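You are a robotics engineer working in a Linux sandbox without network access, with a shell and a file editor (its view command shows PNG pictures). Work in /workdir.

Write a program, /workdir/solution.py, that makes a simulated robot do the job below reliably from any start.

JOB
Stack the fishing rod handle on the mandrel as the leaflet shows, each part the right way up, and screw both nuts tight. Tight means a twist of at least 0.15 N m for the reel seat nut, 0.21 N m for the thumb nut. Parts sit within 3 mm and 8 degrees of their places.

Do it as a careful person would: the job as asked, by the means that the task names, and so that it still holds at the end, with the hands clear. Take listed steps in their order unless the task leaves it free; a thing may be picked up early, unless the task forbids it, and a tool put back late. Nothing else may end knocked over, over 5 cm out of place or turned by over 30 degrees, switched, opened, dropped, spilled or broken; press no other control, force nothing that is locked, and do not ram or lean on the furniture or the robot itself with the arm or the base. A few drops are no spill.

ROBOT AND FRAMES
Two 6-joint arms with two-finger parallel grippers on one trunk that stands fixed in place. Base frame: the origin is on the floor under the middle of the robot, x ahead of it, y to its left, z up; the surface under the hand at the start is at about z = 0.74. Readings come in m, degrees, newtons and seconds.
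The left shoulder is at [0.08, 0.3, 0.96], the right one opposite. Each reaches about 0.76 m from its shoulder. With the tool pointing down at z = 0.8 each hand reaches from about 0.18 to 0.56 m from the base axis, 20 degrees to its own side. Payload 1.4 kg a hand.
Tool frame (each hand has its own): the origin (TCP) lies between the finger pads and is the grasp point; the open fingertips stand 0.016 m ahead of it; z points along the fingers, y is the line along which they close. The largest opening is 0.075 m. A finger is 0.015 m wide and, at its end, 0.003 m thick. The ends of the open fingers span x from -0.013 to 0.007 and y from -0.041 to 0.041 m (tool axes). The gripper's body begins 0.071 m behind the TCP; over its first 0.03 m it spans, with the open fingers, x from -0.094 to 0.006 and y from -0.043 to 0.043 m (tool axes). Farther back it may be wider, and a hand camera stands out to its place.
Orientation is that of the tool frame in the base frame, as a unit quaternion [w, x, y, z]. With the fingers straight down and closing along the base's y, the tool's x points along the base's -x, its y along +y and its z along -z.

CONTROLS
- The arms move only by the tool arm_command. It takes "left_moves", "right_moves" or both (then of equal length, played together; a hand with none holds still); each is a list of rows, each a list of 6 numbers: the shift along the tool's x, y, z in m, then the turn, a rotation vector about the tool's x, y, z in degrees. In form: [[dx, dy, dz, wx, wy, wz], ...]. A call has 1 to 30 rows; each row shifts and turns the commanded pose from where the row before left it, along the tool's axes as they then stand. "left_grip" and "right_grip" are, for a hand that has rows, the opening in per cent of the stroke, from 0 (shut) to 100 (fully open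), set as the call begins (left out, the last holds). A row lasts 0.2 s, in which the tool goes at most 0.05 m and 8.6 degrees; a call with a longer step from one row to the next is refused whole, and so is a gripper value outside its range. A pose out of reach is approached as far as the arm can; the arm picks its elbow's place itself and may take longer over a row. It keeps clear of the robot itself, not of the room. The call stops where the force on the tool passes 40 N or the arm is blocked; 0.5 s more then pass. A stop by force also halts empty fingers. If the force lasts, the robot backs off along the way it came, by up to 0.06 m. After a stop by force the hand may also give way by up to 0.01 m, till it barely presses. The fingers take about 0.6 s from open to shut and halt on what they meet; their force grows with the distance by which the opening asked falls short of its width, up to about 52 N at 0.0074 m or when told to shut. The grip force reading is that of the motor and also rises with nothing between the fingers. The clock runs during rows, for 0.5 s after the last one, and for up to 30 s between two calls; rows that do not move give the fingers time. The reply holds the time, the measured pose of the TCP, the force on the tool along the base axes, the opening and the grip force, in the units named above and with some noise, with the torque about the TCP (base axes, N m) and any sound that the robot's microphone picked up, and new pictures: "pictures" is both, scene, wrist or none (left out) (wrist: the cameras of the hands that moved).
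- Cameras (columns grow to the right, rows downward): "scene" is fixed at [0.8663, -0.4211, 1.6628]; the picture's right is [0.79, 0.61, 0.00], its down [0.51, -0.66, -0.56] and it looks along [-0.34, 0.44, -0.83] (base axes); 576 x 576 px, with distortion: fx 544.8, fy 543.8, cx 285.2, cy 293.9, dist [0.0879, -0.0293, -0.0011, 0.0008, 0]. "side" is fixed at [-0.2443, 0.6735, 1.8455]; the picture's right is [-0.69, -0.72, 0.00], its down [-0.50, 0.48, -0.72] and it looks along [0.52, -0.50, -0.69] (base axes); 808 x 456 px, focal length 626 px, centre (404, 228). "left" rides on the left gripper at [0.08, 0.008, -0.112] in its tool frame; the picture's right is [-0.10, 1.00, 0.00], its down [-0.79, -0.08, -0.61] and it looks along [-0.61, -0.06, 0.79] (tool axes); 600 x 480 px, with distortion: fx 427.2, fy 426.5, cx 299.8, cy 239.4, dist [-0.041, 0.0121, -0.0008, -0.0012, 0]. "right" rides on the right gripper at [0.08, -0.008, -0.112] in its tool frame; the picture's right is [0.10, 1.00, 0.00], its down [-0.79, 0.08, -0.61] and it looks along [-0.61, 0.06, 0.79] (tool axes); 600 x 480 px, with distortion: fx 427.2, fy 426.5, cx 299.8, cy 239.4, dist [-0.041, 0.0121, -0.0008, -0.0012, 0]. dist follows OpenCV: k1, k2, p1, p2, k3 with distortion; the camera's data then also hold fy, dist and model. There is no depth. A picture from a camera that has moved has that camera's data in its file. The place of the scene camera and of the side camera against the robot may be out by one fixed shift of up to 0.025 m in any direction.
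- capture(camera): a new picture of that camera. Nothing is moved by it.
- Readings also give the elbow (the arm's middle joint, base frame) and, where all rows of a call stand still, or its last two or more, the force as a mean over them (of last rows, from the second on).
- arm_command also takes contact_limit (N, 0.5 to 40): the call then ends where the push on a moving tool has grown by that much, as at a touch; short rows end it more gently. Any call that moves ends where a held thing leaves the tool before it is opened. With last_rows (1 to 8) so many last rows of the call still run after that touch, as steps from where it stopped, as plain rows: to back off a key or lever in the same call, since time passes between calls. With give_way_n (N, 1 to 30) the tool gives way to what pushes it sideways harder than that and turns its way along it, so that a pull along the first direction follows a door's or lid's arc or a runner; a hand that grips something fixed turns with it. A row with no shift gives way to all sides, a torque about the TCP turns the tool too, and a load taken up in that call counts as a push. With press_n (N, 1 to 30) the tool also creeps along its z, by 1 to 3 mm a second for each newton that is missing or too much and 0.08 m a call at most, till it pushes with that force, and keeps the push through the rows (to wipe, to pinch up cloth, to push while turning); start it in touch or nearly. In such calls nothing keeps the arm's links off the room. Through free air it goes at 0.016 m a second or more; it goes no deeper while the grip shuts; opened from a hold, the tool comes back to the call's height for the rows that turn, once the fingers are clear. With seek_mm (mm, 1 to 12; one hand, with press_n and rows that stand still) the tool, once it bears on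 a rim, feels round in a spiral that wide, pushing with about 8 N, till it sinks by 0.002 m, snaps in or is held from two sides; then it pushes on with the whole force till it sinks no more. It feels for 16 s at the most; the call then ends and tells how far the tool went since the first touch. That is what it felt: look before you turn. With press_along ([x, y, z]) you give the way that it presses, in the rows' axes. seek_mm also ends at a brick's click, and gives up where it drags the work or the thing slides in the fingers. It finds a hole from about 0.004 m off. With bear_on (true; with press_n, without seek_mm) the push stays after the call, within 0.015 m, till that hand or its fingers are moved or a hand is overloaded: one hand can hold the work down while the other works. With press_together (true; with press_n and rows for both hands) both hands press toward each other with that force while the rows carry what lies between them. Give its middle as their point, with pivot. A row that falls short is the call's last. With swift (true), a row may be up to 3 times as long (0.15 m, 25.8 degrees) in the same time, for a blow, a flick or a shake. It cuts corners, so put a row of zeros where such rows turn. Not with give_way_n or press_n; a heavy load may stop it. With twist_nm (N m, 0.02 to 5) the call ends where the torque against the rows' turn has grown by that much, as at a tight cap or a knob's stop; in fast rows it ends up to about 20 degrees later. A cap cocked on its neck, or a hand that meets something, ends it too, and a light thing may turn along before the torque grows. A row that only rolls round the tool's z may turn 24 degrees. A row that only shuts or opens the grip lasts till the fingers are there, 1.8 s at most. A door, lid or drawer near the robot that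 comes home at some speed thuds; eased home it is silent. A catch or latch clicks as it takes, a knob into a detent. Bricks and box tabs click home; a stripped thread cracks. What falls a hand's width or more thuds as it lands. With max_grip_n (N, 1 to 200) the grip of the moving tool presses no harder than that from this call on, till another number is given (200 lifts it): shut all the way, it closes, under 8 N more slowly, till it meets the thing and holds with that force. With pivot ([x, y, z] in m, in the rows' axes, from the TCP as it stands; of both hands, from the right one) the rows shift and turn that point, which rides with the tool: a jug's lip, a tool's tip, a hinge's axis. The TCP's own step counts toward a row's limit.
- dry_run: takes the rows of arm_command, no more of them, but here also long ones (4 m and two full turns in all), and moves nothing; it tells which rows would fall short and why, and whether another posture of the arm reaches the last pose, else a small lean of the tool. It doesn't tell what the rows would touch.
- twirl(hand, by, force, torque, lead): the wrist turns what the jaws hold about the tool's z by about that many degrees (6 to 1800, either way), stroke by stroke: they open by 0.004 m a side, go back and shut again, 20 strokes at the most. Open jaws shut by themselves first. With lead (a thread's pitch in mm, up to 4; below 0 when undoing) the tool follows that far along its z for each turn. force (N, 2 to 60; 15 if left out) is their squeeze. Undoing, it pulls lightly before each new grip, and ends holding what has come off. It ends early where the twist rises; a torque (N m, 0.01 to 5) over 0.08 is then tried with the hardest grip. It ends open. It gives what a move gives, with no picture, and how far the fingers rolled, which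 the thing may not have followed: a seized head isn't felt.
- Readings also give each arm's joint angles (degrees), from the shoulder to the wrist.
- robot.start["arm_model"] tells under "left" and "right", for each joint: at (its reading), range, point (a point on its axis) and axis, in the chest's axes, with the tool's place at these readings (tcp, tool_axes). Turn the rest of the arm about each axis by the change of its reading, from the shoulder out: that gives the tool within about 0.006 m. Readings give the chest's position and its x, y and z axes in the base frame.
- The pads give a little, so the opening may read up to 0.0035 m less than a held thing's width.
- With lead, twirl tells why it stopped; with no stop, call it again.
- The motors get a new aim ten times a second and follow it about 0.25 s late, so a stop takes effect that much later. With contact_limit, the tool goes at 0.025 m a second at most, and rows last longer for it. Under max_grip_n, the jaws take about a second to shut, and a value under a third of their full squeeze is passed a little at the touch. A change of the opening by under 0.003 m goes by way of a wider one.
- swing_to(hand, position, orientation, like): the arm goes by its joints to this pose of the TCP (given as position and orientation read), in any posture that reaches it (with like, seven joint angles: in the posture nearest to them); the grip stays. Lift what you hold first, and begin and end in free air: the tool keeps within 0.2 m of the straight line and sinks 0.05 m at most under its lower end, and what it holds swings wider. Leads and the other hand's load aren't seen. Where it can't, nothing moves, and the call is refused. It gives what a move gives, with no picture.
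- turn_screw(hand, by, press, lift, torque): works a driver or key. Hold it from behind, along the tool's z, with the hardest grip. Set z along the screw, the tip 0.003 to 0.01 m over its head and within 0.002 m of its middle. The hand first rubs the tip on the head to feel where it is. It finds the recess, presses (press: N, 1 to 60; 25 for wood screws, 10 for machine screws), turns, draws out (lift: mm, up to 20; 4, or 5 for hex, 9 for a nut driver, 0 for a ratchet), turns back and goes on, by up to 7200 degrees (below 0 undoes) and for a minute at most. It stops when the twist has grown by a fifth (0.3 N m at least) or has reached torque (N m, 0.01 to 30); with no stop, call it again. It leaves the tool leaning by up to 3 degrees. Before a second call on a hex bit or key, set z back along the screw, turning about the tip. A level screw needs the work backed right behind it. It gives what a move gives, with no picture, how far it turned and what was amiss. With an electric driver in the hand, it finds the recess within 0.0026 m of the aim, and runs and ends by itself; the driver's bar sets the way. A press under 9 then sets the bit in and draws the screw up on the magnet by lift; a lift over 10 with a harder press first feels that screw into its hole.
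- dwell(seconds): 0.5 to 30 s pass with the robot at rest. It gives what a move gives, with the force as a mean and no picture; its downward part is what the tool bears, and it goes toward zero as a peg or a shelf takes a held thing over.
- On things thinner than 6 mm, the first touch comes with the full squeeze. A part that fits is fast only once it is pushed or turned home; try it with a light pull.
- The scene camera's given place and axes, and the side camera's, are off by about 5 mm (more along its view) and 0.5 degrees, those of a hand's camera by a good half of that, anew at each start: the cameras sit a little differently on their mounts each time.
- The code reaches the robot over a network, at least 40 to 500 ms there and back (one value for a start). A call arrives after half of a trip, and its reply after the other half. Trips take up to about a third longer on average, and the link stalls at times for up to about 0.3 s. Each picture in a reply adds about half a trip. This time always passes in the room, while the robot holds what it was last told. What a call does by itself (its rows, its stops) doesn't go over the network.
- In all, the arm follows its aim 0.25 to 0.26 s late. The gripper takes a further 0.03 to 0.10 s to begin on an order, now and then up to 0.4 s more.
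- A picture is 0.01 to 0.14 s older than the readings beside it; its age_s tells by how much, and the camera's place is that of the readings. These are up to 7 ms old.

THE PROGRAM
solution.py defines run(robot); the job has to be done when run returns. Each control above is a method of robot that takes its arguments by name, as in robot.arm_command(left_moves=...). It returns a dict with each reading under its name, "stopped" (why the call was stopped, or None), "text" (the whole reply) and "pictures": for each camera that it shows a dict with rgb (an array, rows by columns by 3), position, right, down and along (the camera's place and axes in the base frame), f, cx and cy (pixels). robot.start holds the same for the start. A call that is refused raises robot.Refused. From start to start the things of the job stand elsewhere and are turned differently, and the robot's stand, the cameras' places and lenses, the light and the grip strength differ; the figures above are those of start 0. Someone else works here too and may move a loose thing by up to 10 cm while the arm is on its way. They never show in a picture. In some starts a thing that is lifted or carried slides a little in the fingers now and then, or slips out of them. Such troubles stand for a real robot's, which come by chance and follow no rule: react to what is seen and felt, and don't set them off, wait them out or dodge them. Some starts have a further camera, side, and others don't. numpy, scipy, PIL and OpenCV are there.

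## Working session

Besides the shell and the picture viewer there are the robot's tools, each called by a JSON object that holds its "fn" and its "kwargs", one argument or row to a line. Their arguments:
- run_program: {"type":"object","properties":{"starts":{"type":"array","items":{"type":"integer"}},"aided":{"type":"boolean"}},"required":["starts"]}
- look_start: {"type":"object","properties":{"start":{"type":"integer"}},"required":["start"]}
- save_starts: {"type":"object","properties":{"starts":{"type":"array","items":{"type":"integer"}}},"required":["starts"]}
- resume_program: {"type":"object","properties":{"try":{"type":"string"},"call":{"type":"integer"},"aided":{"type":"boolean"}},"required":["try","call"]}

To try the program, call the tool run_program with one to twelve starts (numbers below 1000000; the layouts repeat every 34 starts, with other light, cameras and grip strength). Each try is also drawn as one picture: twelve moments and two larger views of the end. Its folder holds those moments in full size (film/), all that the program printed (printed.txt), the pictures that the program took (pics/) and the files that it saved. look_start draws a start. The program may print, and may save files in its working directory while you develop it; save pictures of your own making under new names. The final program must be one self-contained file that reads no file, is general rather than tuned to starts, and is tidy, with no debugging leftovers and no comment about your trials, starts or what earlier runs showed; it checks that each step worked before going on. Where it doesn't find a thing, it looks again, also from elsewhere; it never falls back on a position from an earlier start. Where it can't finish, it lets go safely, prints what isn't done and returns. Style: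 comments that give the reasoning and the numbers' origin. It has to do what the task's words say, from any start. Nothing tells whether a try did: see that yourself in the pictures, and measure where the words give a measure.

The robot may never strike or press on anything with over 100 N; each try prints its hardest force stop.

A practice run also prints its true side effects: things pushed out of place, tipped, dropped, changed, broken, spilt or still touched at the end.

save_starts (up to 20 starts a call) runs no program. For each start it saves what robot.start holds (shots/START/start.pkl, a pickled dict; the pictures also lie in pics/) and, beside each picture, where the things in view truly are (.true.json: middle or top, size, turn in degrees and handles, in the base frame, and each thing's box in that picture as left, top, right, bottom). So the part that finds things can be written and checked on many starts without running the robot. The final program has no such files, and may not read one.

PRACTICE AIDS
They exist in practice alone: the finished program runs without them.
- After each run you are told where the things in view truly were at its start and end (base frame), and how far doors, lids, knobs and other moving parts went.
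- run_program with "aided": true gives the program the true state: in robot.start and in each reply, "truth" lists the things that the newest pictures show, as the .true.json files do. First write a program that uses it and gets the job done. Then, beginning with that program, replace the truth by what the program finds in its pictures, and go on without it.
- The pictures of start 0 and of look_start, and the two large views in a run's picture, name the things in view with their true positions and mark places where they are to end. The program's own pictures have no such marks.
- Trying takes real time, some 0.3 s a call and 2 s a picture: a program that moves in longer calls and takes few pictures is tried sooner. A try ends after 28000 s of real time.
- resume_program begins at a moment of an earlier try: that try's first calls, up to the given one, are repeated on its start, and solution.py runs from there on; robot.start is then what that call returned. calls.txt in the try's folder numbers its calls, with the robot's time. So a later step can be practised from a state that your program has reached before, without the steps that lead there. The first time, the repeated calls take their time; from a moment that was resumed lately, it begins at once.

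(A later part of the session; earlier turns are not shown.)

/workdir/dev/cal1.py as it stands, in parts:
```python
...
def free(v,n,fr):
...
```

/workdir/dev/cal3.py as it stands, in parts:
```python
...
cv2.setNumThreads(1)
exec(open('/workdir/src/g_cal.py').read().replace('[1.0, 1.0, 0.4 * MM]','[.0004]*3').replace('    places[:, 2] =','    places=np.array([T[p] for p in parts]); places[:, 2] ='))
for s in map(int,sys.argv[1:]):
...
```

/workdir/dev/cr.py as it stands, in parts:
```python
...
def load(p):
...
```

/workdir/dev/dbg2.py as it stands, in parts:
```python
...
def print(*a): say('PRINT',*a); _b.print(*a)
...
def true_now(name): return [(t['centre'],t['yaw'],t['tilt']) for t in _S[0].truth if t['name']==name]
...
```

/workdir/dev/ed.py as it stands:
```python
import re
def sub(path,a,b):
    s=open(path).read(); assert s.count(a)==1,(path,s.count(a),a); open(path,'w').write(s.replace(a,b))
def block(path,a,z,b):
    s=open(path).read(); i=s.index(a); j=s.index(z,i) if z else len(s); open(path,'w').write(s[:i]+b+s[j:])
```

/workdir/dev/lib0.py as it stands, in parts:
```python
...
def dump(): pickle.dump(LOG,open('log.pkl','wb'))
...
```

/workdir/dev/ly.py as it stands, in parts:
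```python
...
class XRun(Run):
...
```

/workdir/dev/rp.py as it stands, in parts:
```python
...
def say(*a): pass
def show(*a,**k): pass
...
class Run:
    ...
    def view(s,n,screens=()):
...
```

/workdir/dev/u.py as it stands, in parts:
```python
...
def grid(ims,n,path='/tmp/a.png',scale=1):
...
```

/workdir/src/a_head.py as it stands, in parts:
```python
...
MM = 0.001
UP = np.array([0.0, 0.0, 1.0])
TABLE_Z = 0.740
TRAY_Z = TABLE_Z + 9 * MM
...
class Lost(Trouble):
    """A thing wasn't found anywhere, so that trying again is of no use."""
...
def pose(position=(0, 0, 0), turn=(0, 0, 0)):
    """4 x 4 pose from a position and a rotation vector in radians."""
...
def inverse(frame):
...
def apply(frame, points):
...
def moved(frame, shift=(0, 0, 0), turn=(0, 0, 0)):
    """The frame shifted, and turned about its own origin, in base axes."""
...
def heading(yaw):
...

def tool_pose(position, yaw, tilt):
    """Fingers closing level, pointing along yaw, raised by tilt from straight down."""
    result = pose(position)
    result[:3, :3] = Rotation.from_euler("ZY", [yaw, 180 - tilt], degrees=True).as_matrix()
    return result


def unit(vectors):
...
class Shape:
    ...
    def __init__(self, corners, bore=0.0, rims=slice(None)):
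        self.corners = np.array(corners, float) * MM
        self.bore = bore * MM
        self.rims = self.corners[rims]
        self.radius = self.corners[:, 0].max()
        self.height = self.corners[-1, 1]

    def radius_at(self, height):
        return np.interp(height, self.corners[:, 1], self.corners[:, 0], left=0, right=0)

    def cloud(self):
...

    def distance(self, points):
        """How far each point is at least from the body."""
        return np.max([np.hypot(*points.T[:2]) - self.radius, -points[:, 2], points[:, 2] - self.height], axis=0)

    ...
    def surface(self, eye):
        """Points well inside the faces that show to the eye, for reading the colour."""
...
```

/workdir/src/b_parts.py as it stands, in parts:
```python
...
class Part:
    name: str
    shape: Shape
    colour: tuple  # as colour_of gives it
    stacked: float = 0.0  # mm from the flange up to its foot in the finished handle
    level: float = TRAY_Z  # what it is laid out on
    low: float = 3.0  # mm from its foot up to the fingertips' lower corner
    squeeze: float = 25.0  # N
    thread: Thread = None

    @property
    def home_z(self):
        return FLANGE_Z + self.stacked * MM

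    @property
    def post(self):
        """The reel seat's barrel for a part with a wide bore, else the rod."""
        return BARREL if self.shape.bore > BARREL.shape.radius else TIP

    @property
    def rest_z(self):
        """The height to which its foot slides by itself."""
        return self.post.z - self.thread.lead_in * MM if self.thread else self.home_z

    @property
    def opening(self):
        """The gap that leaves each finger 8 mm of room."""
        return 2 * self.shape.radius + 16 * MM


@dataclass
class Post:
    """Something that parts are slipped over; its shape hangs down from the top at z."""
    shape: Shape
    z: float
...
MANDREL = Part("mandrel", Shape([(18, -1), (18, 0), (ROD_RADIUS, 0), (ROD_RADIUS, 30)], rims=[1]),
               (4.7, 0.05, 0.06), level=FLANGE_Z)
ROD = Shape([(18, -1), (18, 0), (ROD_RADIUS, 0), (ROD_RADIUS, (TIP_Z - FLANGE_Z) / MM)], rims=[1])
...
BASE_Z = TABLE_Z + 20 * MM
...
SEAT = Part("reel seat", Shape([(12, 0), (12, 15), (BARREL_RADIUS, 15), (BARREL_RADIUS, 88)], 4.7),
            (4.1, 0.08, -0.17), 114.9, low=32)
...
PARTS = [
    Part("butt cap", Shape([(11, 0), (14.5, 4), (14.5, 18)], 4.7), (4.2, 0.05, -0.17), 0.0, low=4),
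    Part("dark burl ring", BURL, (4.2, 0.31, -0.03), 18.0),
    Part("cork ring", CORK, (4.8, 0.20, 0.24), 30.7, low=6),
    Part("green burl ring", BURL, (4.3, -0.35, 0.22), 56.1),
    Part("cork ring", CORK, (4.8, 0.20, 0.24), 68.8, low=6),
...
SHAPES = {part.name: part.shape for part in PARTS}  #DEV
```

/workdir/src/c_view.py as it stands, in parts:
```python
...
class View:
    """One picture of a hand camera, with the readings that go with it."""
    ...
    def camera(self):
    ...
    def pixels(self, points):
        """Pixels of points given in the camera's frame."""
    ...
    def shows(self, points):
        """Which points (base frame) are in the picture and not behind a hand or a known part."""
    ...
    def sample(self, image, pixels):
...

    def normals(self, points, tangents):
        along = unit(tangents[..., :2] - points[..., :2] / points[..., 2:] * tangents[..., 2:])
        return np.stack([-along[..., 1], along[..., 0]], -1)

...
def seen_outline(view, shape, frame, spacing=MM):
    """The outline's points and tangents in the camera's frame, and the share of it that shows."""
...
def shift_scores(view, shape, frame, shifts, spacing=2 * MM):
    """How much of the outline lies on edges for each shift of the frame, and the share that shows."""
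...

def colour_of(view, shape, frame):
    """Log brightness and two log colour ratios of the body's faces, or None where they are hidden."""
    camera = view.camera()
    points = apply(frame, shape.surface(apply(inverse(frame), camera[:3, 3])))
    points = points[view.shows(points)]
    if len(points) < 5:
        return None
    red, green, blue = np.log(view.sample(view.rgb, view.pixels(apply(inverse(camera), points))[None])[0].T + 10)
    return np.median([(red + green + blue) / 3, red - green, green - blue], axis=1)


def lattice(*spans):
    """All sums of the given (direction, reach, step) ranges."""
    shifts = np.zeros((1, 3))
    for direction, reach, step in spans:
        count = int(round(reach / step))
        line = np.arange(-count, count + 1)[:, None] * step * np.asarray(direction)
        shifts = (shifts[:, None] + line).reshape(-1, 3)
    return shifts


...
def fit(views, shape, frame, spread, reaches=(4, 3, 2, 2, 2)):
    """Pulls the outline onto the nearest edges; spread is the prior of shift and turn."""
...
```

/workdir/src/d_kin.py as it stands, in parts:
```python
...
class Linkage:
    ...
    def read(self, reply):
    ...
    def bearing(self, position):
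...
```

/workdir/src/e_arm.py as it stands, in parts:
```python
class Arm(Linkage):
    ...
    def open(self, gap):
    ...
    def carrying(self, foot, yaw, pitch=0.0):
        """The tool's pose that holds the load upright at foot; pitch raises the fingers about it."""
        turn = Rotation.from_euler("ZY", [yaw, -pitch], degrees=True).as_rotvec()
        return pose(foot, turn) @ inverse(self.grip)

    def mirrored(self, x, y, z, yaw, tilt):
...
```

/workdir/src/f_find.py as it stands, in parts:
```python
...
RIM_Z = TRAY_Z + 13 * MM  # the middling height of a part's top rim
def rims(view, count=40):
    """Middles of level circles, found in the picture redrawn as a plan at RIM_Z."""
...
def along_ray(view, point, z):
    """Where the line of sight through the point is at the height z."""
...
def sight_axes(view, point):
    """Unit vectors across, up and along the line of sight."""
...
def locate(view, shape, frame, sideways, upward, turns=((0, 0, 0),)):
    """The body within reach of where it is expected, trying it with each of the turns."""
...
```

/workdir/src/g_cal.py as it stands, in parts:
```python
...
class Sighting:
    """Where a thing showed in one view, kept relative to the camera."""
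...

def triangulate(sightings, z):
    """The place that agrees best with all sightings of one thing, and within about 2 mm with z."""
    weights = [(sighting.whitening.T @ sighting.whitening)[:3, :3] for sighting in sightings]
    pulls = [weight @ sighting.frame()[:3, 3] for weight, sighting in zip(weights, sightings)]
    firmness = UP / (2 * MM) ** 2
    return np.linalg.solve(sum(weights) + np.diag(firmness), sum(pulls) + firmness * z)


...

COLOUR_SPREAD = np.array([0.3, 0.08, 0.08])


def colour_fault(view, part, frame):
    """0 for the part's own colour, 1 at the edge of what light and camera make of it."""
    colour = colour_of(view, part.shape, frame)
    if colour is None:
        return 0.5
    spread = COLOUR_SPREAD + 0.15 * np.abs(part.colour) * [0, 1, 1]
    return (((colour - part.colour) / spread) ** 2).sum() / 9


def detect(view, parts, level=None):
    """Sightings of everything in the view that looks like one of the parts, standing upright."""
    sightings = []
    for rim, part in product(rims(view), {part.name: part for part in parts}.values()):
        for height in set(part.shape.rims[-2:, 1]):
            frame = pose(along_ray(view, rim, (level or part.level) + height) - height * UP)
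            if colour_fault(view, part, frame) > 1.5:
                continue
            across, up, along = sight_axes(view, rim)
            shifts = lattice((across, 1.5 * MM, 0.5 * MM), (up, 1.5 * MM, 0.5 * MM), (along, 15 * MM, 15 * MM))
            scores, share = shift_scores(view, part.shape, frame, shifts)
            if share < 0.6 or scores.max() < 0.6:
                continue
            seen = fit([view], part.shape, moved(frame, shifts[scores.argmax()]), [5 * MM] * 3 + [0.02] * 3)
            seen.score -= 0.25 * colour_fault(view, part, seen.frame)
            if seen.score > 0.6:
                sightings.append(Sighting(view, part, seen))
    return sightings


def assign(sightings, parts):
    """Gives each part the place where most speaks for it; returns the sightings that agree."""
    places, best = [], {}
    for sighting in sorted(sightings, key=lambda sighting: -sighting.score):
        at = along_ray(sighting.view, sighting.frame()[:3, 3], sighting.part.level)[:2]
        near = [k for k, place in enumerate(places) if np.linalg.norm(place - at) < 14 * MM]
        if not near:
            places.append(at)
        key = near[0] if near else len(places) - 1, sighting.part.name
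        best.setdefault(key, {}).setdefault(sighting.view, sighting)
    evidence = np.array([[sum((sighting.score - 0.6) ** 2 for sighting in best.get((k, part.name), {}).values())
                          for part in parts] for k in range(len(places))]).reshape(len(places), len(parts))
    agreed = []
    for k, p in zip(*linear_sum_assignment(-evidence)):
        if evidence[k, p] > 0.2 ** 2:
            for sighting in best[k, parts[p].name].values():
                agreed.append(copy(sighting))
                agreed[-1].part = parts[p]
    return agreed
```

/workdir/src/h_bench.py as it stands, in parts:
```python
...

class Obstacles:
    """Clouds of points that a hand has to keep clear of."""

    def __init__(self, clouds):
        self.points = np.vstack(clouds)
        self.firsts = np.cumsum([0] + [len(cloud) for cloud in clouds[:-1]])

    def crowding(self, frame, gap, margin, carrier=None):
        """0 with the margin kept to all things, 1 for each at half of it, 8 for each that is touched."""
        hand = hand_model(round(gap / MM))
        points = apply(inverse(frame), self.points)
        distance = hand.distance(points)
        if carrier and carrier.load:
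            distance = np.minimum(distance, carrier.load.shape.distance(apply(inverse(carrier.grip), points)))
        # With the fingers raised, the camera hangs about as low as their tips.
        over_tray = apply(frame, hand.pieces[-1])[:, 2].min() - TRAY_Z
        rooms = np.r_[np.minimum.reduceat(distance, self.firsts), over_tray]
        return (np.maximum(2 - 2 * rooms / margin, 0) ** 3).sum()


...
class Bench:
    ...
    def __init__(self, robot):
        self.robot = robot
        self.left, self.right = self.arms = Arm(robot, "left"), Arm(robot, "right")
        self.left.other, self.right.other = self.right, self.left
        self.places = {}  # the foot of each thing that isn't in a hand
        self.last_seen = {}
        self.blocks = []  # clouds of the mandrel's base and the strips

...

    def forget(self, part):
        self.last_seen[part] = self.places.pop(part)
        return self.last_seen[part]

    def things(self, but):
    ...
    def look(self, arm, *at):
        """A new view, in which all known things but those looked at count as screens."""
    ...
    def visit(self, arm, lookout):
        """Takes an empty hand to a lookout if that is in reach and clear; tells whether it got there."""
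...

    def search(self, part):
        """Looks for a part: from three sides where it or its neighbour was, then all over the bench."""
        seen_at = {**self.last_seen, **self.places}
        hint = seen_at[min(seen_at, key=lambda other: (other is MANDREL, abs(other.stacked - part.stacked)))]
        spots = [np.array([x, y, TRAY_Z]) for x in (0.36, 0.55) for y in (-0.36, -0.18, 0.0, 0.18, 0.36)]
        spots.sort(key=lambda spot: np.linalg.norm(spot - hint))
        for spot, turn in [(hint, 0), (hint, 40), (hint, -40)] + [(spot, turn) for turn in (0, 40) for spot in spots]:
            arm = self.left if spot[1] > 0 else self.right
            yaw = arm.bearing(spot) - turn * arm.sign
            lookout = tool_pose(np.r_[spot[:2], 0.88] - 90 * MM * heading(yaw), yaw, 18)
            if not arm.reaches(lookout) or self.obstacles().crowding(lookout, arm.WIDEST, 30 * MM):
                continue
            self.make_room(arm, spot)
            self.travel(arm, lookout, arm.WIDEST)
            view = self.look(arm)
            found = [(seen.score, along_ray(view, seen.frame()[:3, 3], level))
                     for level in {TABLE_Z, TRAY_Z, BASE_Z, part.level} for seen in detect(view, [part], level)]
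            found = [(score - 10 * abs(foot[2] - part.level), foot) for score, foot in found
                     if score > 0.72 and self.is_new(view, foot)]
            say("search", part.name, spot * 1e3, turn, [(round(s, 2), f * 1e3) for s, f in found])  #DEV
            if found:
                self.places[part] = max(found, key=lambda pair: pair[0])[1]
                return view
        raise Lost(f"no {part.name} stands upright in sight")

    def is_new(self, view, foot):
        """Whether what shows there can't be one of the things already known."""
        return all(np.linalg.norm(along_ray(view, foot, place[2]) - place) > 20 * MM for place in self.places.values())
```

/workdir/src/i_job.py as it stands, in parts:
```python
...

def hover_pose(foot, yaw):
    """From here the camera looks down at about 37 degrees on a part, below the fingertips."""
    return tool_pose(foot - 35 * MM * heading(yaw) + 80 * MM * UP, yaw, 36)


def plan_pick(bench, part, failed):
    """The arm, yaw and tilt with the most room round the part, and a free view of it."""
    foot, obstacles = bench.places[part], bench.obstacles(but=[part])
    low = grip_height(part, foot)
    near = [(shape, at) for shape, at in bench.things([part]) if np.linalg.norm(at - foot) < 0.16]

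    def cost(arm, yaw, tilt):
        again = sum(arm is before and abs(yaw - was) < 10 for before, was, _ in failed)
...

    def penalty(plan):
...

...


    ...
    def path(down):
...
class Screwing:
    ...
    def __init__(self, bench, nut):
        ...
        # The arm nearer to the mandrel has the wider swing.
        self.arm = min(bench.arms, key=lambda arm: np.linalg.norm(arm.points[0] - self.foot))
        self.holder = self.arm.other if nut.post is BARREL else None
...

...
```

```bash
cd /workdir && export OMP_NUM_THREADS=1; cat > /tmp/t1.py <<'EOF'
import sys; sys.path.insert(0,'/workdir/dev')
from ly import *
ims=[]
for nm in ('028_13','028_14','028_18','028_23'):
    r=XRun(nm); V=[r.view(n) for n in r.ns]; R=[rims(v) for v in V]
    for t in r.T:
        if t['tilt']<10: continue
        c=np.array(t['centre']); o=[]; k=0
        for v,q in zip(V,R):
            if not v.shows(c+np.r_[np.eye(3),-np.eye(3)]*.015).all() or np.linalg.norm(v.camera()[:3,3]-c)>.42: continue
            d=np.linalg.norm(q-along_ray(v,c,RIM_Z),axis=1)*1e3
            o.append(f'{d.min():.0f}#{d.argmin()}/{len(d)}')
            if k<2:
                k+=1; u=v.pixels(apply(inverse(v.camera()),c)); im=np.clip(v.rgb*1.2,0,255).astype(np.uint8).copy()
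                for p in v.pixels(apply(inverse(v.camera()),q)): cv2.circle(im,(int(p[0]),int(p[1])),2,(255,0,255),-1)
                ims.append(cv2.getRectSubPix(im,(140,140),tuple(map(float,u)))[::-1,::-1])
        print(nm,t['name'],t['tilt'],*o)
grid(ims,8)
EOF
python3 /tmp/t1.py
```

```text
028_13 butt cap 93 5#16/34 7#4/40 3#2/30 10#6/40
028_13 cork ring 90 14#7/40 2#5/37 9#9/40 8#8/40 2#3/30
028_13 reel seat 93 5#28/38 34#14/35 21#26/28 24#38/40
028_13 wooden insert 90 19#35/40 9#23/37 18#7/34 10#32/40 10#23/30 5#23/40
028_14 cork ring 90 2#11/40 7#8/40 5#16/33
028_14 reel seat 93 26#20/34 30#19/40 7#17/30 11#30/40
028_14 wooden insert 90 16#4/40 15#2/33 3#32/40
028_14 tapered foregrip 97 6#5/36 3#8/29
028_18 cork ring 90 14#11/30 3#30/39 9#5/16 1#6/29
028_18 reel seat 93 7#31/40
028_18 wooden insert 90 3#26/30 5#26/39
028_18 sliding hood 180 3#0/38 5#1/40 6#1/40 5#0/40
028_18 tapered foregrip 97 4#11/29 3#9/39 6#5/29
028_23 butt cap 27 4#1/40 3#0/33 5#2/39 5#9/33
028_23 cork ring 90 13#13/40 9#3/33 9#10/40 10#6/25
028_23 reel seat 95 29#33/40 29#37/40 9#31/40 18#17/40 22#29/40 16#36/40
028_23 wooden insert 90 7#10/33 4#13/37 4#15/40 6#8/25
028_23 tapered foregrip 97 7#12/40 9#7/26 3#6/40 1#8/33
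```

View /tmp/a.png

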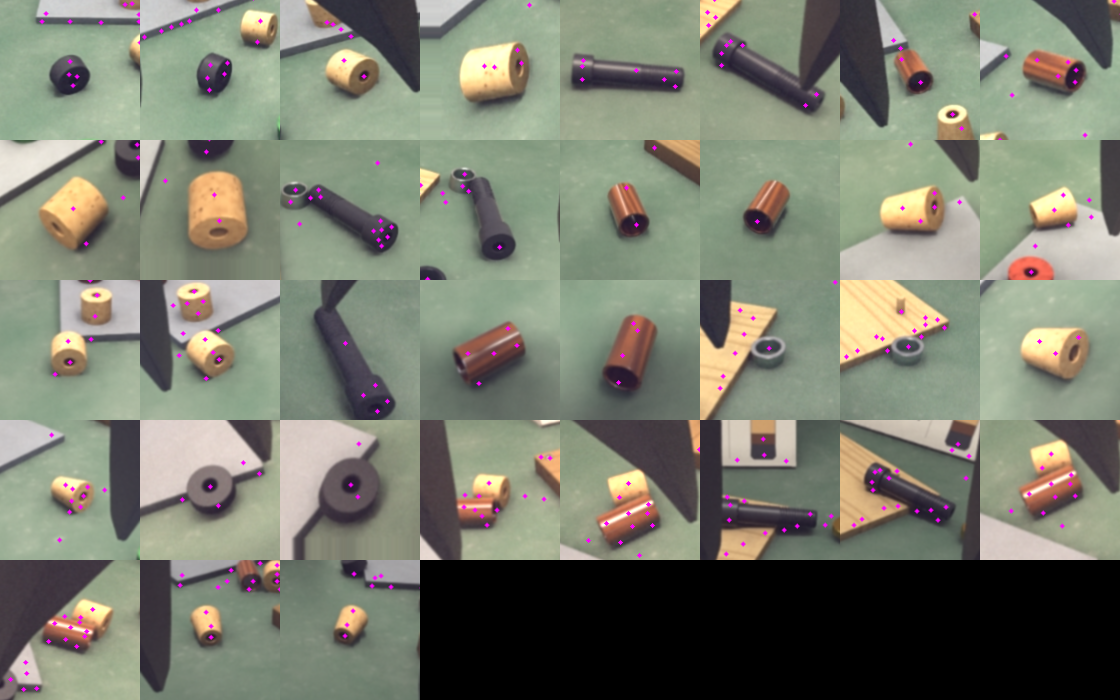

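```bash
cd /workdir && export OMP_NUM_THREADS=1; cat > /tmp/p2.py <<'EOF'
import sys; sys.path.insert(0,'dev')
from ed import *
sub('src/a_head.py','''def tool_pose(position, yaw, tilt):
    """Fingers closing level, pointing along yaw, raised by tilt from straight down."""
    result = pose(position)
    result[:3, :3] = Rotation.from_euler("ZY", [yaw, 180 - tilt], degrees=True).as_matrix()
    return result
''','''def leaning(position, yaw, lean):
    """A frame whose z leans from the upright toward yaw; its y stays level."""
    return pose(position, np.radians([0, 0, yaw])) @ pose(turn=np.radians([0, lean, 0]))


def tool_pose(position, yaw, tilt):
    """Fingers closing level, pointing along yaw, raised by tilt from straight down."""
    return leaning(position, yaw, 180 - tilt)
''')
sub('src/a_head.py','''        self.height = self.corners[-1, 1]

''','''        self.height = self.corners[-1, 1]
        self.middle = self.height / 2 * UP
        self.reversible = np.ptp(self.corners[:, 0]) == 0

''')
sub('src/e_arm.py','''        turn = Rotation.from_euler("ZY", [yaw, -pitch], degrees=True).as_rotvec()
        return pose(foot, turn) @ inverse(self.grip)
''','''        return leaning(foot, yaw, -pitch) @ inverse(self.grip)
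''')
sub('src/g_cal.py','''def assign(sightings''','''def any_way_up(view, part, spot):
    """The best fits of the part over a spot: upright, propped on an edge, on its side or upside down."""
    shape, along = part.shape, sight_axes(view, spot)[2]
    reach = max(shape.height / 2, shape.radius)
    found = []
    for lean in (0, 30, 60, 93, 180):
        # From one yaw to the next, no point of the outline moves by more than about 3 mm.
        count = int(2 * np.pi * reach * np.sin(np.radians(lean)) / (3 * MM)) + 1
        for yaw in np.linspace(0, 360, count, endpoint=False):
            frame = leaning(spot, yaw, lean) @ pose(-shape.middle)
            across = unit(np.cross(along, frame[:3, 2]))
            shifts = lattice((across, shape.radius, MM), (np.cross(across, along), reach, reach / 14))
            scores, share = shift_scores(view, shape, frame, shifts, 4 * MM)
            found.append((scores.max() * min(share / 0.6, 1), moved(frame, shifts[scores.argmax()])))
    found.sort(key=lambda pair: -pair[0])
    return [fit([view], shape, frame, [8 * MM] * 3 + [0.15] * 3) for _, frame in found[:5]]


def assign(sightings''')
EOF
python3 /tmp/p2.py; cat > /tmp/t2.py <<'EOF'
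import sys,time; sys.path.insert(0,'/workdir/dev')
from ly import *
for nm in sys.argv[1:]:
    r=XRun(nm); V=[r.view(n) for n in r.ns]
    for t in r.T:
        if t['tilt']<10: continue
        part=[p for p in PARTS if p.name==t['name']][0]; c=np.array(t['centre']); o=[]; k=0
        others=[np.array(q['centre']) for q in r.T if q is not t and q['name'] in SHAPES]+[r.b.places[MANDREL]]
        for v in V:
            if not v.shows(c+np.r_[np.eye(3),-np.eye(3)]*.015).all() or np.linalg.norm(v.camera()[:3,3]-c)>.42 or k>=2: continue
            k+=1; t0=time.time(); res=[]; done=[]
            for s in rims(v):
                s=along_ray(v,s,TABLE_Z+.016)
                if min(np.linalg.norm(along_ray(v,s,q[2])-q) for q in others)<.02 or any(np.linalg.norm(s-d)<.01 for d in done): continue
                g=min(colour_fault(v,part,pose(s+d-part.shape.middle)) for d in lattice(([1,0,0],.007,.007),([0,1,0],.007,.007)))
                done.append(s)
                f=max(any_way_up(v,part,s),key=lambda f:f.score); m=apply(f.frame,part.shape.middle)
                res.append((f.score,colour_fault(v,part,f.frame),g,np.linalg.norm(along_ray(v,m,c[2])-c)*1e3,np.degrees(np.arccos(f.frame[2,2]))))
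            res=np.array(res); res=res[np.argsort(-(res[:,0]-.25*res[:,1]))]; good=res[:,3]<6
            print(nm,t['name'][:8],t['tilt'],'n',len(res),'t%.0f'%(time.time()-t0),res[good][:1].round(2),res[res[:,3]>20][:1].round(2),flush=True)
EOF
(python3 /tmp/t2.py 028_13 028_14 > /tmp/o1 & python3 /tmp/t2.py 028_18 028_23 > /tmp/o2; wait); cat /tmp/o1 /tmp/o2
```

```text
028_13 butt cap 93 n 24 t16 [[ 0.96  0.03  0.01  4.87 96.58]] [[  1.     0.5    0.34 163.25  57.62]]
028_13 butt cap 93 n 26 t19 [[ 0.86  0.05  0.21  4.41 94.02]] [[  0.88   0.87   1.61 231.42  27.94]]
028_13 cork rin 90 n 24 t15 [[ 0.93  0.02  0.04  3.8  90.06]] [[ 0.88  0.03  0.02 98.87 29.56]]
028_13 cork rin 90 n 25 t16 [[ 0.91  0.01  0.03  4.47 89.29]] [[  0.8    0.02   0.03 413.38  23.51]]
028_13 reel sea 93 n 26 t60 [[ 0.83  0.15  2.08  4.49 94.08]] [[ 0.67  0.06  3.59 39.01 91.97]]
028_13 reel sea 93 n 20 t50 [] [[ 0.72  0.    3.47 28.08 61.11]]
028_13 wooden i 90 n 22 t16 [[ 0.97  0.64  0.53  3.48 89.61]] [[  0.85   0.01   0.55 231.45  67.12]]
028_13 wooden i 90 n 26 t19 [[ 0.94  0.27  0.39  3.87 88.09]] [[  0.75   0.63   0.39 341.48  92.28]]
028_14 cork rin 90 n 22 t13 [[ 0.91  0.37  0.03  3.1  89.89]] [[  0.81   0.2    0.08 192.23  59.59]]
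028_14 cork rin 90 n 25 t15 [[ 0.92  0.2   0.1   3.5  90.16]] [[  0.82   0.08   0.02 365.23  24.65]]
028_14 reel sea 93 n 23 t54 [[ 0.86  0.06  2.06  4.87 94.17]] [[  0.84   0.5    1.57 447.99  23.82]]
028_14 reel sea 93 n 24 t56 [] [[ 0.64  0.6   2.02 47.18 57.62]]
028_14 wooden i 90 n 29 t19 [[ 0.95  0.5   0.67  2.24 89.44]] [[  0.96   1.     0.79 224.98  65.32]]
028_14 wooden i 90 n 23 t16 [[ 0.91  0.31  0.16  3.79 87.52]] [[  0.97   0.5    0.96 156.02  63.52]]
028_14 tapered  97 n 23 t14 [[ 0.93  0.56  0.18  1.35 95.83]] [[  0.88   0.5    0.39 316.9  107.08]]
028_14 tapered  97 n 18 t11 [[ 0.87  0.54  0.34  1.44 97.58]] [[  0.83   0.02   0.12 268.66  90.77]]
028_18 cork rin 90 n 16 t10 [[ 0.91  0.21  0.11  5.14 90.23]] [[ 0.97  0.01  0.   76.33  1.16]]
028_18 cork rin 90 n 22 t13 [[ 0.88  0.04  0.15  4.71 90.04]] [[  0.96   0.01   0.    77.85 178.65]]
028_18 reel sea 93 n 32 t75 [[ 0.86  0.04  0.65  4.92 93.79]] [[  0.72   0.54   1.49 428.77  63.72]]
028_18 wooden i 90 n 18 t13 [[ 0.85  0.2   0.04  1.42 91.01]] [[  0.87   0.04   0.5  273.62  65.83]]
028_18 wooden i 90 n 20 t14 [[ 0.96  0.17  0.22  1.17 90.28]] [[  0.87   0.81   0.4  294.96  65.83]]
028_18 sliding  180 n 32 t17 [[  0.93   1.03   0.42   4.13 179.42]] [[  0.86   0.05   0.16 186.54 178.69]]
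028_18 sliding  180 n 30 t16 [[  0.93   0.97   0.01   3.43 179.79]] [[  0.97   0.5    0.03 184.42  61.51]]
028_18 tapered  97 n 19 t12 [[ 0.92  0.56  0.03  1.93 96.39]] [[  0.76   0.04   0.01 367.56  33.59]]
028_18 tapered  97 n 23 t14 [[ 0.9   0.4   0.16  2.52 97.37]] [[  0.9    0.38   0.16 163.47  94.5 ]]
028_23 butt cap 27 n 24 t18 [[ 0.94  0.1   0.47  2.04 21.17]] [[  0.85   1.28   3.35 247.18  36.78]]
028_23 butt cap 27 n 18 t13 [[ 0.88  0.15  0.26  0.87 26.18]] [[  0.79   1.29   3.46 159.92  40.34]]
028_23 cork rin 90 n 23 t14 [[ 0.8   0.06  0.05  3.51 91.8 ]] [[ 0.88  0.16  0.06 37.   32.92]]
028_23 cork rin 90 n 19 t12 [[ 0.9   0.39  0.06  1.83 32.75]] [[  0.76   0.17   0.05 124.53  97.01]]
028_23 reel sea 95 n 35 t77 [] [[ 0.76  0.03  0.86 40.64 96.21]]
028_23 reel sea 95 n 27 t63 [[ 0.79  0.01  0.98  3.54 96.88]] [[ 0.79  0.15  1.52 36.66 59.8 ]]
028_23 wooden i 90 n 22 t15 [] [[  0.72   0.73   0.89 177.45  29.44]]
028_23 wooden i 90 n 21 t14 [] [[  0.86   0.15   0.94 207.35  61.87]]
028_23 tapered  97 n 32 t19 [[ 0.89  0.23  0.03  5.05 98.45]] [[  0.87   0.03   0.04 125.93 106.37]]
028_23 tapered  97 n 19 t11 [[ 0.9   0.07  0.12  5.85 97.75]] [[  0.8    0.22   0.06 126.19  89.57]]
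```

```bash
cd /workdir && export OMP_NUM_THREADS=1; cat > /tmp/t2.py <<'EOF'
import sys,time; sys.path.insert(0,'/workdir/dev')
from ly import *
def crop(v,part,f,txt):
    m=apply(f.frame,part.shape.middle); u=v.pixels(apply(inverse(v.camera()),m)); k=1 if part is SEAT else 1.8
    A=np.array([[-k,0,70+k*u[0]],[0,-k,70+k*u[1]]]); im=np.clip(cv2.warpAffine(v.rgb,A,(140,140),flags=cv2.INTER_CUBIC)*1.25,0,255).astype(np.uint8)
    for p in v.pixels(seen_outline(v,part.shape,f.frame,2*MM)[0])@A[:,:2].T+A[:,2]: cv2.circle(im,(int(p[0]*16),int(p[1]*16)),6,(255,0,255),-1,cv2.LINE_AA,4)
    cv2.putText(im,txt,(2,11),0,0.38,(0,0,0),2,cv2.LINE_AA); cv2.putText(im,txt,(2,11),0,0.38,(255,255,0),1,cv2.LINE_AA); return im
ims=[]
for nm in sys.argv[2:]:
    r=XRun(nm); V=[r.view(n) for n in r.ns]
    for t in r.T:
        if t['tilt']<10: continue
        part=[p for p in PARTS if p.name==t['name']][0]; c=np.array(t['centre']); o=[]; k=0
        others=[np.array(q['centre']) for q in r.T if q is not t and q['name'] in SHAPES]+[r.b.places[MANDREL]]
        scr=[(SHAPES[q['name']],np.array(q['centre'])-SHAPES[q['name']].middle) for q in r.T if q is not t and q['name'] in SHAPES and q['tilt']<10]+[(ROD,r.b.places[MANDREL])]
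        for v in V:
            v.screens=scr
            if not v.shows(c+np.r_[np.eye(3),-np.eye(3)]*.015).all() or np.linalg.norm(v.camera()[:3,3]-c)>.42 or k>=2: continue
            k+=1; t0=time.time(); res=[]; done=[]
            def like(f): return f.score*min(seen_outline(v,part.shape,f.frame)[2]/.8,1)-.2*colour_fault(v,part,f.frame)
            for s in rims(v):
                s=along_ray(v,s,TABLE_Z+.014)
                if min(np.linalg.norm(along_ray(v,s,q[2])-q) for q in others)<.02 or any(np.linalg.norm(s-d)<.01 for d in done): continue
                done.append(s)
                f=max(any_way_up(v,part,s),key=like); m=apply(f.frame,part.shape.middle)
                if min(np.linalg.norm(along_ray(v,m,q[2])-q) for q in others)<.02: continue
                res.append((like(f),np.linalg.norm(along_ray(v,m,c[2])-c)*1e3,f))
            res.sort(key=lambda x:-x[0]); lim=50 if part is SEAT else 20
            for L in([x for x in res if x[1]<lim],[x for x in res if x[1]>lim]):
                ims.append(crop(v,part,L[0][2],f'{part.name[:6]} {L[0][0]:.2f} {L[0][2].score:.2f} d{L[0][1]:.0f}') if L else np.zeros((140,140,3),np.uint8))
pickle.dump(ims,open(sys.argv[1],'wb'))
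EOF
(python3 /tmp/t2.py /tmp/o1 028_13 028_14 & python3 /tmp/t2.py /tmp/o2 028_18 028_23; wait); python3 -c "
import sys; sys.path.insert(0,'dev')
from u import *
grid(pickle.load(open('/tmp/o1','rb'))+pickle.load(open('/tmp/o2','rb')),10)"
```

```text
(no output)
```

View /tmp/a.png

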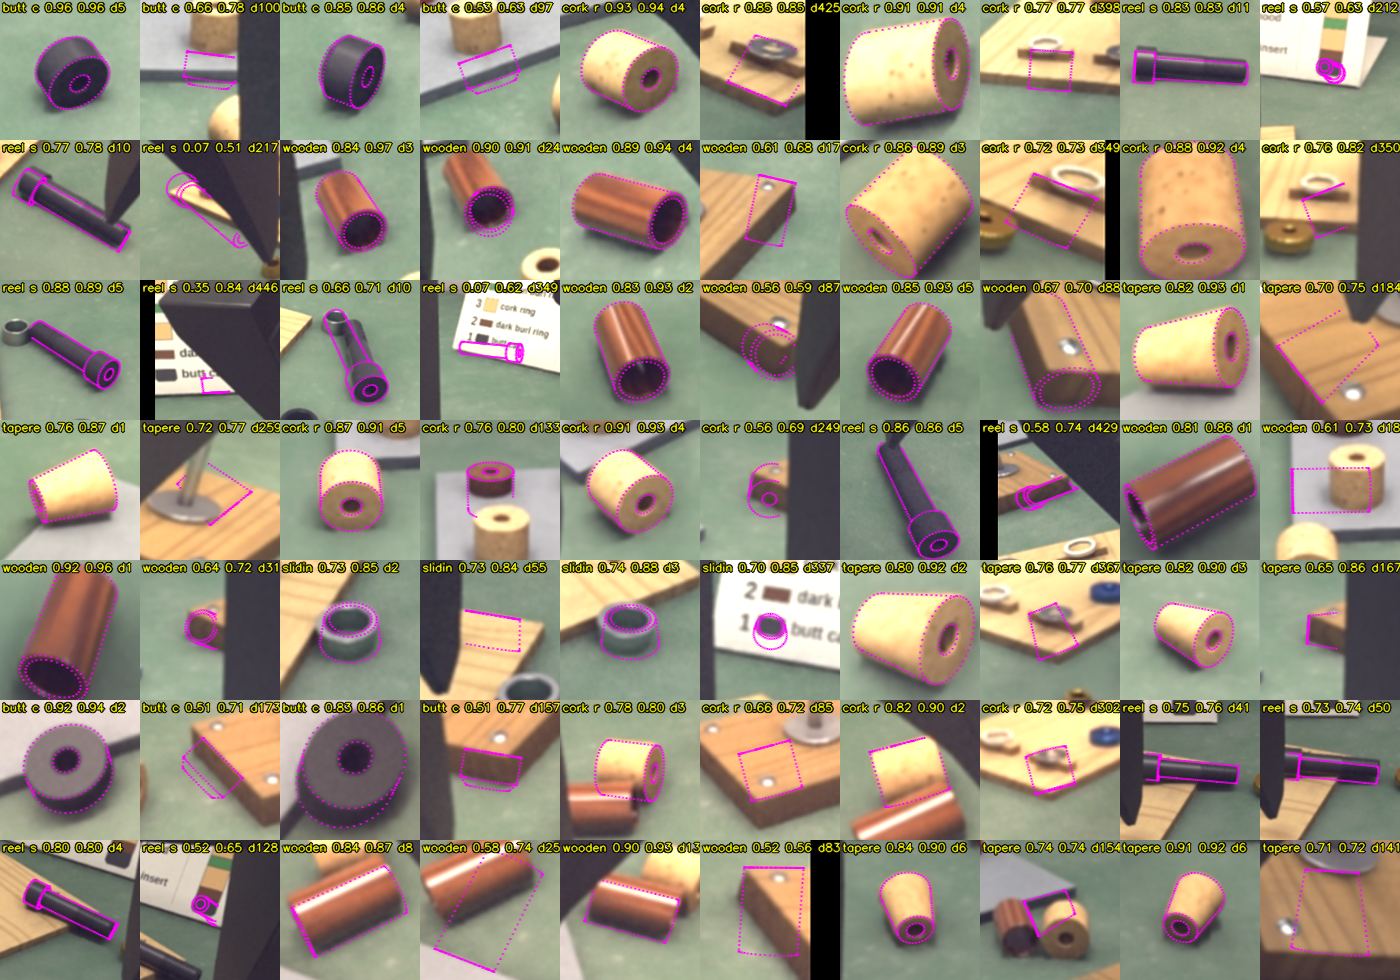

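```bash
cd /workdir && export OMP_NUM_THREADS=1; cp -r src src_022; cat > /tmp/p3.py <<'EOF'
import sys; sys.path.insert(0,'dev')
from ed import *
sub('src/c_view.py','''    def normals(self''','''    def colours(self, points):
        """Log brightness and the log ratios red to green and green to blue at points (base frame)."""
        red, green, blue = np.log(self.sample(self.rgb, self.pixels(apply(inverse(self.camera()), points))[None])[0].T + 10)
        return np.c_[(red + green + blue) / 3, red - green, green - blue]

    def normals(self''')
block('src/c_view.py','def colour_of','def lattice','')
sub('src/b_parts.py','as colour_of gives it','as View.colours gives it')
sub('src/b_parts.py','''        return 2 * self.shape.radius + 16 * MM
''','''        return 2 * self.shape.radius + 16 * MM

    def faults(self, colours):
        """0 for its own colour, 1 at the edge (three sigma) of what light and camera make of it."""
        spread = [0.3, 0.08, 0.08] + 0.15 * np.abs(self.colour) * [0, 1, 1]
        return (((colours - self.colour) / spread) ** 2).sum(-1) / 9
''')
block('src/g_cal.py','COLOUR_SPREAD =','def detect','''def colour_fault(view, part, frame):
    """How far the colour of what shows there is from the part's; middling where it is hidden."""
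    points = apply(frame, part.shape.surface(apply(inverse(frame), view.camera()[:3, 3])))
    points = points[view.shows(points)]
    return part.faults(np.median(view.colours(points), axis=0)) if len(points) > 4 else 0.5


''')
sub('src/g_cal.py','def detect(view, parts, level=None):','def detect(view, parts):')
sub('src/g_cal.py','(level or part.level)','part.level')
sub('src/g_cal.py','''def triangulate(sightings, z):
    """The place that agrees best with all sightings of one thing, and within about 2 mm with z."""''','''def triangulate(sightings, z, doubt=2 * MM):
    """The place that agrees best with all sightings of one thing, and with a height z of that doubt."""''')
sub('src/g_cal.py','UP / (2 * MM) ** 2','UP / doubt ** 2')
block('src/g_cal.py','def any_way_up','def assign','')
open('src/g_cal.py','a').write('''

def likeness(part, views, fits):
    """0 to 1: how well outline and colour speak for the part, less where little of it shows."""
    shares = [seen_outline(view, part.shape, seen.frame, 2 * MM)[2] for view, seen in zip(views, fits)]
    scores = [seen.score - 0.15 * colour_fault(view, part, seen.frame) for view, seen in zip(views, fits)]
    return np.dot(shares, scores) / max(sum(shares), 0.3 + 0.5 * len(views))


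def any_way_up(view, part, spot):
    """Fits of the part over a spot, best first: upright, propped on an edge, on its side, upside down."""
    shape, along = part.shape, sight_axes(view, spot)[2]
    reach = max(shape.height / 2, shape.radius)
    fits = []
    for lean in (0, 30, 60, 93, 180):
        found = []
        # From one yaw to the next, no point of the outline moves by more than about 3 mm.
        count = int(2 * np.pi * reach * np.sin(np.radians(lean)) / (3 * MM)) + 1
        for yaw in np.linspace(0, 360, count, endpoint=False):
            frame = leaning(spot, yaw, lean) @ pose(-shape.middle)
            across = unit(np.cross(along, frame[:3, 2]))
            shifts = lattice((across, shape.radius, MM), (np.cross(across, along), reach, reach / 14))
            scores, share = shift_scores(view, shape, frame, shifts, 4 * MM)
            found.append((scores.max() * min(share / 0.6, 1), moved(frame, shifts[scores.argmax()])))
        for _, frame in sorted(found, key=lambda pair: -pair[0])[:3]:
            # One view can't tell the table from a tray, so the part is set between the two.
            middle = apply(frame, shape.middle)
            resting = along_ray(view, middle, middle[2] - shape.lowest(frame) + (TABLE_Z + TRAY_Z) / 2)
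            fits.append(fit([view], shape, moved(frame, resting - middle), [6 * MM] * 3 + [0.15] * 3))
    return sorted(fits, key=lambda seen: -likeness(part, [view], [seen]))


def examine(views, part, spot):
    """The likeness and the frame of the part in the pose near a spot that all views bear out best."""
    found = []
    for guess in [seen.frame for view in views for seen in any_way_up(view, part, spot)[:4]]:
        sightings = [Sighting(view, part, locate(view, part.shape, guess, 14 * MM, 8 * MM)) for view in views]
        frame = moved(guess, triangulate(sightings, guess[2, 3], 10 * MM) - guess[:3, 3])
        found.append((likeness(part, views, [locate(view, part.shape, frame, 2 * MM, 2 * MM) for view in views]), frame))
    # In doubt a part stands as it was laid out.
    return max(found, key=lambda pair: pair[0] + 0.01 * pair[1][2, 2])
''')
sub('src/a_head.py','''    def distance(self, points):
        """How far each point is at least from the body."""''','''    def lowest(self, frame):
        """The height of its lowest point."""
        return frame[2, 3] + (self.corners @ [-np.hypot(*frame[:2, 2]), frame[2, 2]]).min()

    def distance(self, points):
        """How far each point is at least from the body."""''')
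block('src/h_bench.py','    def search(self, part):',None,'''    def search(self, part):
        """Looks for a part: from three sides where it or its neighbour was, then all over the bench."""
        seen_at = {**self.last_seen, **self.places}
        hint = seen_at[min(seen_at, key=lambda other: (other is MANDREL, abs(other.stacked - part.stacked)))]
        spots = [np.array([x, y, TRAY_Z]) for x in (0.36, 0.55) for y in (-0.36, -0.18, 0.0, 0.18, 0.36)]
        spots.sort(key=lambda spot: np.linalg.norm(spot - hint))
        dismissed = []
        for spot, turn in [(hint, 0), (hint, 40), (hint, -40)] + [(spot, turn) for turn in (0, 40, -40) for spot in spots]:
            arm = self.nearer_arm(spot)
            yaw = arm.bearing(spot) - turn * arm.sign
            # From here the spot shows in the half of the picture that the fingers leave free.
            if not self.visit(arm, tool_pose(np.r_[spot[:2], 0.88] - 90 * MM * heading(yaw), yaw, 18)):
                continue
            view = self.look(arm)
            for middle in self.suspects(view, part):
                if sum(np.linalg.norm(middle - other) < 20 * MM for other in dismissed) < 2:
                    if self.confirm(part, view, middle):
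                        return view
                    dismissed.append(middle)
        raise Lost(f"no {part.name} is in sight")

    def suspects(self, view, part):
        """The middles of up to two unknown things in the view that may be the part, the likelier first."""
        found = []
        around = lattice((heading(0), 6 * MM, 3 * MM), (heading(90), 6 * MM, 3 * MM))
        for spot in rims(view):
            if self.is_new(view, spot) and np.percentile(part.faults(view.colours(spot + around)), 20) < 1.5:
                seen = any_way_up(view, part, spot)[0]
                found.append((likeness(part, [view], [seen]), apply(seen.frame, part.shape.middle)))
        middles = []
        for score, middle in sorted(found, key=lambda pair: -pair[0]):
            if score > 0.68 and self.is_new(view, middle) and all(np.linalg.norm(middle - at) > 25 * MM for at in middles):
                middles.append(middle)
                say("search", part.name, round(score, 2), middle * 1e3)  #DEV
        return middles[:2]

    def is_new(self, view, point):
        """Whether the line of sight through a point passes by all things that are known."""
        return all(np.linalg.norm(along_ray(view, point, middle[2]) - middle) > 17 * MM
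                   for middle in (foot + part.shape.middle for part, foot in self.places.items()))

    def confirm(self, part, view, middle):
        """Looks at a suspect from two more sides, and notes its place and axis if it is the part."""
        views, arm, shape = [view], self.nearer_arm(middle), part.shape
        for side in (1, -1):
            hovers = [hover_pose(np.r_[middle[:2], 0.775], arm.bearing(middle) + side * turn) for turn in (30, 45, 15, 65)]
            if any(self.visit(arm, hover) for hover in hovers):
                views.append(self.look(arm))
        score, frame = examine(views, part, middle)
        for own in views: show(own, f"exam {score:.2f}", (shape, locate(own, shape, frame, 2 * MM, 2 * MM)))  #DEV
        say("confirm", len(views), round(score, 2), apply(frame, shape.middle) * 1e3, frame[:3, 2] * 10, round(shape.lowest(frame) * 1e3, 1), true_now(part.name))  #DEV
        twins = [other for other in PARTS if other.shape is shape]
        by_colour = min(twins, key=lambda other: sum(colour_fault(own, other, frame) for own in views))
        if len(views) < 2 or score < 0.66 or by_colour.name != part.name:
            return False
        # Of a plain ring, the top is the end that is up, or else the one away from the arm.
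        if shape.reversible and frame[:3, 2] @ (2 * UP + heading(arm.bearing(middle))) < 0:
            frame = frame @ leaning(shape.height * UP, 0, 180)
        gaps = np.array([TABLE_Z, TRAY_Z, BASE_Z, part.level]) - shape.lowest(frame)
        self.places[part] = frame[:3, 3] + np.clip(min(gaps, key=abs), -4 * MM, 4 * MM) * UP
        self.axes[part] = UP if frame[2, 2] > np.cos(np.radians(10)) else frame[:3, 2]
        return True
''')
sub('src/h_bench.py','''        self.last_seen = {}
''','''        self.axes = dict.fromkeys(PARTS, UP)  # from foot to top; it differs for a part that has fallen over
        self.last_seen = {}
''')
sub('src/h_bench.py','''    def forget(self''','''    def nearer_arm(self, spot):
        return self.left if spot[1] > 0 else self.right

    def forget(self''')
sub('src/i_job.py','min(bench.arms, key=lambda arm: np.linalg.norm(arm.points[0] - self.foot))','bench.nearer_arm(self.foot)')
s=open('src/i_job.py').read(); h=s[s.index('def hover_pose'):s.index('def plan_pick')]
sub('src/i_job.py',h,''); sub('src/h_bench.py','class Obstacles:',h+'class Obstacles:')
EOF
python3 /tmp/p3.py; cat > /tmp/t3.py <<'EOF'
import sys,time; sys.path.insert(0,'/workdir/dev')
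from ly import *
for nm in sys.argv[1:]:
    r=XRun(nm); V=[r.view(n) for n in r.ns]; M=r.b.places[MANDREL]
    for t in r.T:
        if t['name'] not in SHAPES or t['tilt']<10 and nm[-2:] not in('13','18'): continue
        part=[p for p in PARTS if p.name==t['name']][0]; c=np.array(t['centre']); o=[]; k=0
        r.b.places={copy([p for p in PARTS if p.name==q['name']][0]):np.array(q['centre'])-SHAPES[q['name']].middle for q in r.T if q is not t and q['name'] in SHAPES}; r.b.places[MANDREL]=M
        for v in V: v.screens=()
        def seeing(c): return [v for v in V if v.shows(c+np.r_[np.eye(3),-np.eye(3)]*.012).mean()>.7 and np.linalg.norm(v.camera()[:3,3]-c)<.45]
        W=seeing(c)
        for v in V: v.screens=r.b.things(())
        for v in W[:1]:
            t0=time.time(); S=r.b.suspects(v,part); o.append('t%.0f'%(time.time()-t0))
            for m in S:
                X=sorted([w for w in seeing(m) if w is not v],key=lambda w:sight_axes(w,m)[2]@sight_axes(v,m)[2])[:2]
                if not X: o.append('-'); continue
                s,f=examine([v]+X,part,m); o.append('| %d %.2f d%.0f l%.0f z%.0f'%(len(X),s,np.linalg.norm(apply(f,part.shape.middle)-c)*1e3,np.degrees(np.arccos(f[2,2])),part.shape.lowest(f)*1e3))
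        print(nm[-2:],t['name'][:9],t['tilt'],*o,flush=True)
EOF
(python3 /tmp/t3.py 028_13 028_14 > /tmp/o1 & python3 /tmp/t3.py 028_18 028_23 > /tmp/o2; wait); cat /tmp/o1 /tmp/o2
```

```text
Still running in the background as job /tmp/bash_jobs.1000/1db34e1cd455 (pid 7246).
```

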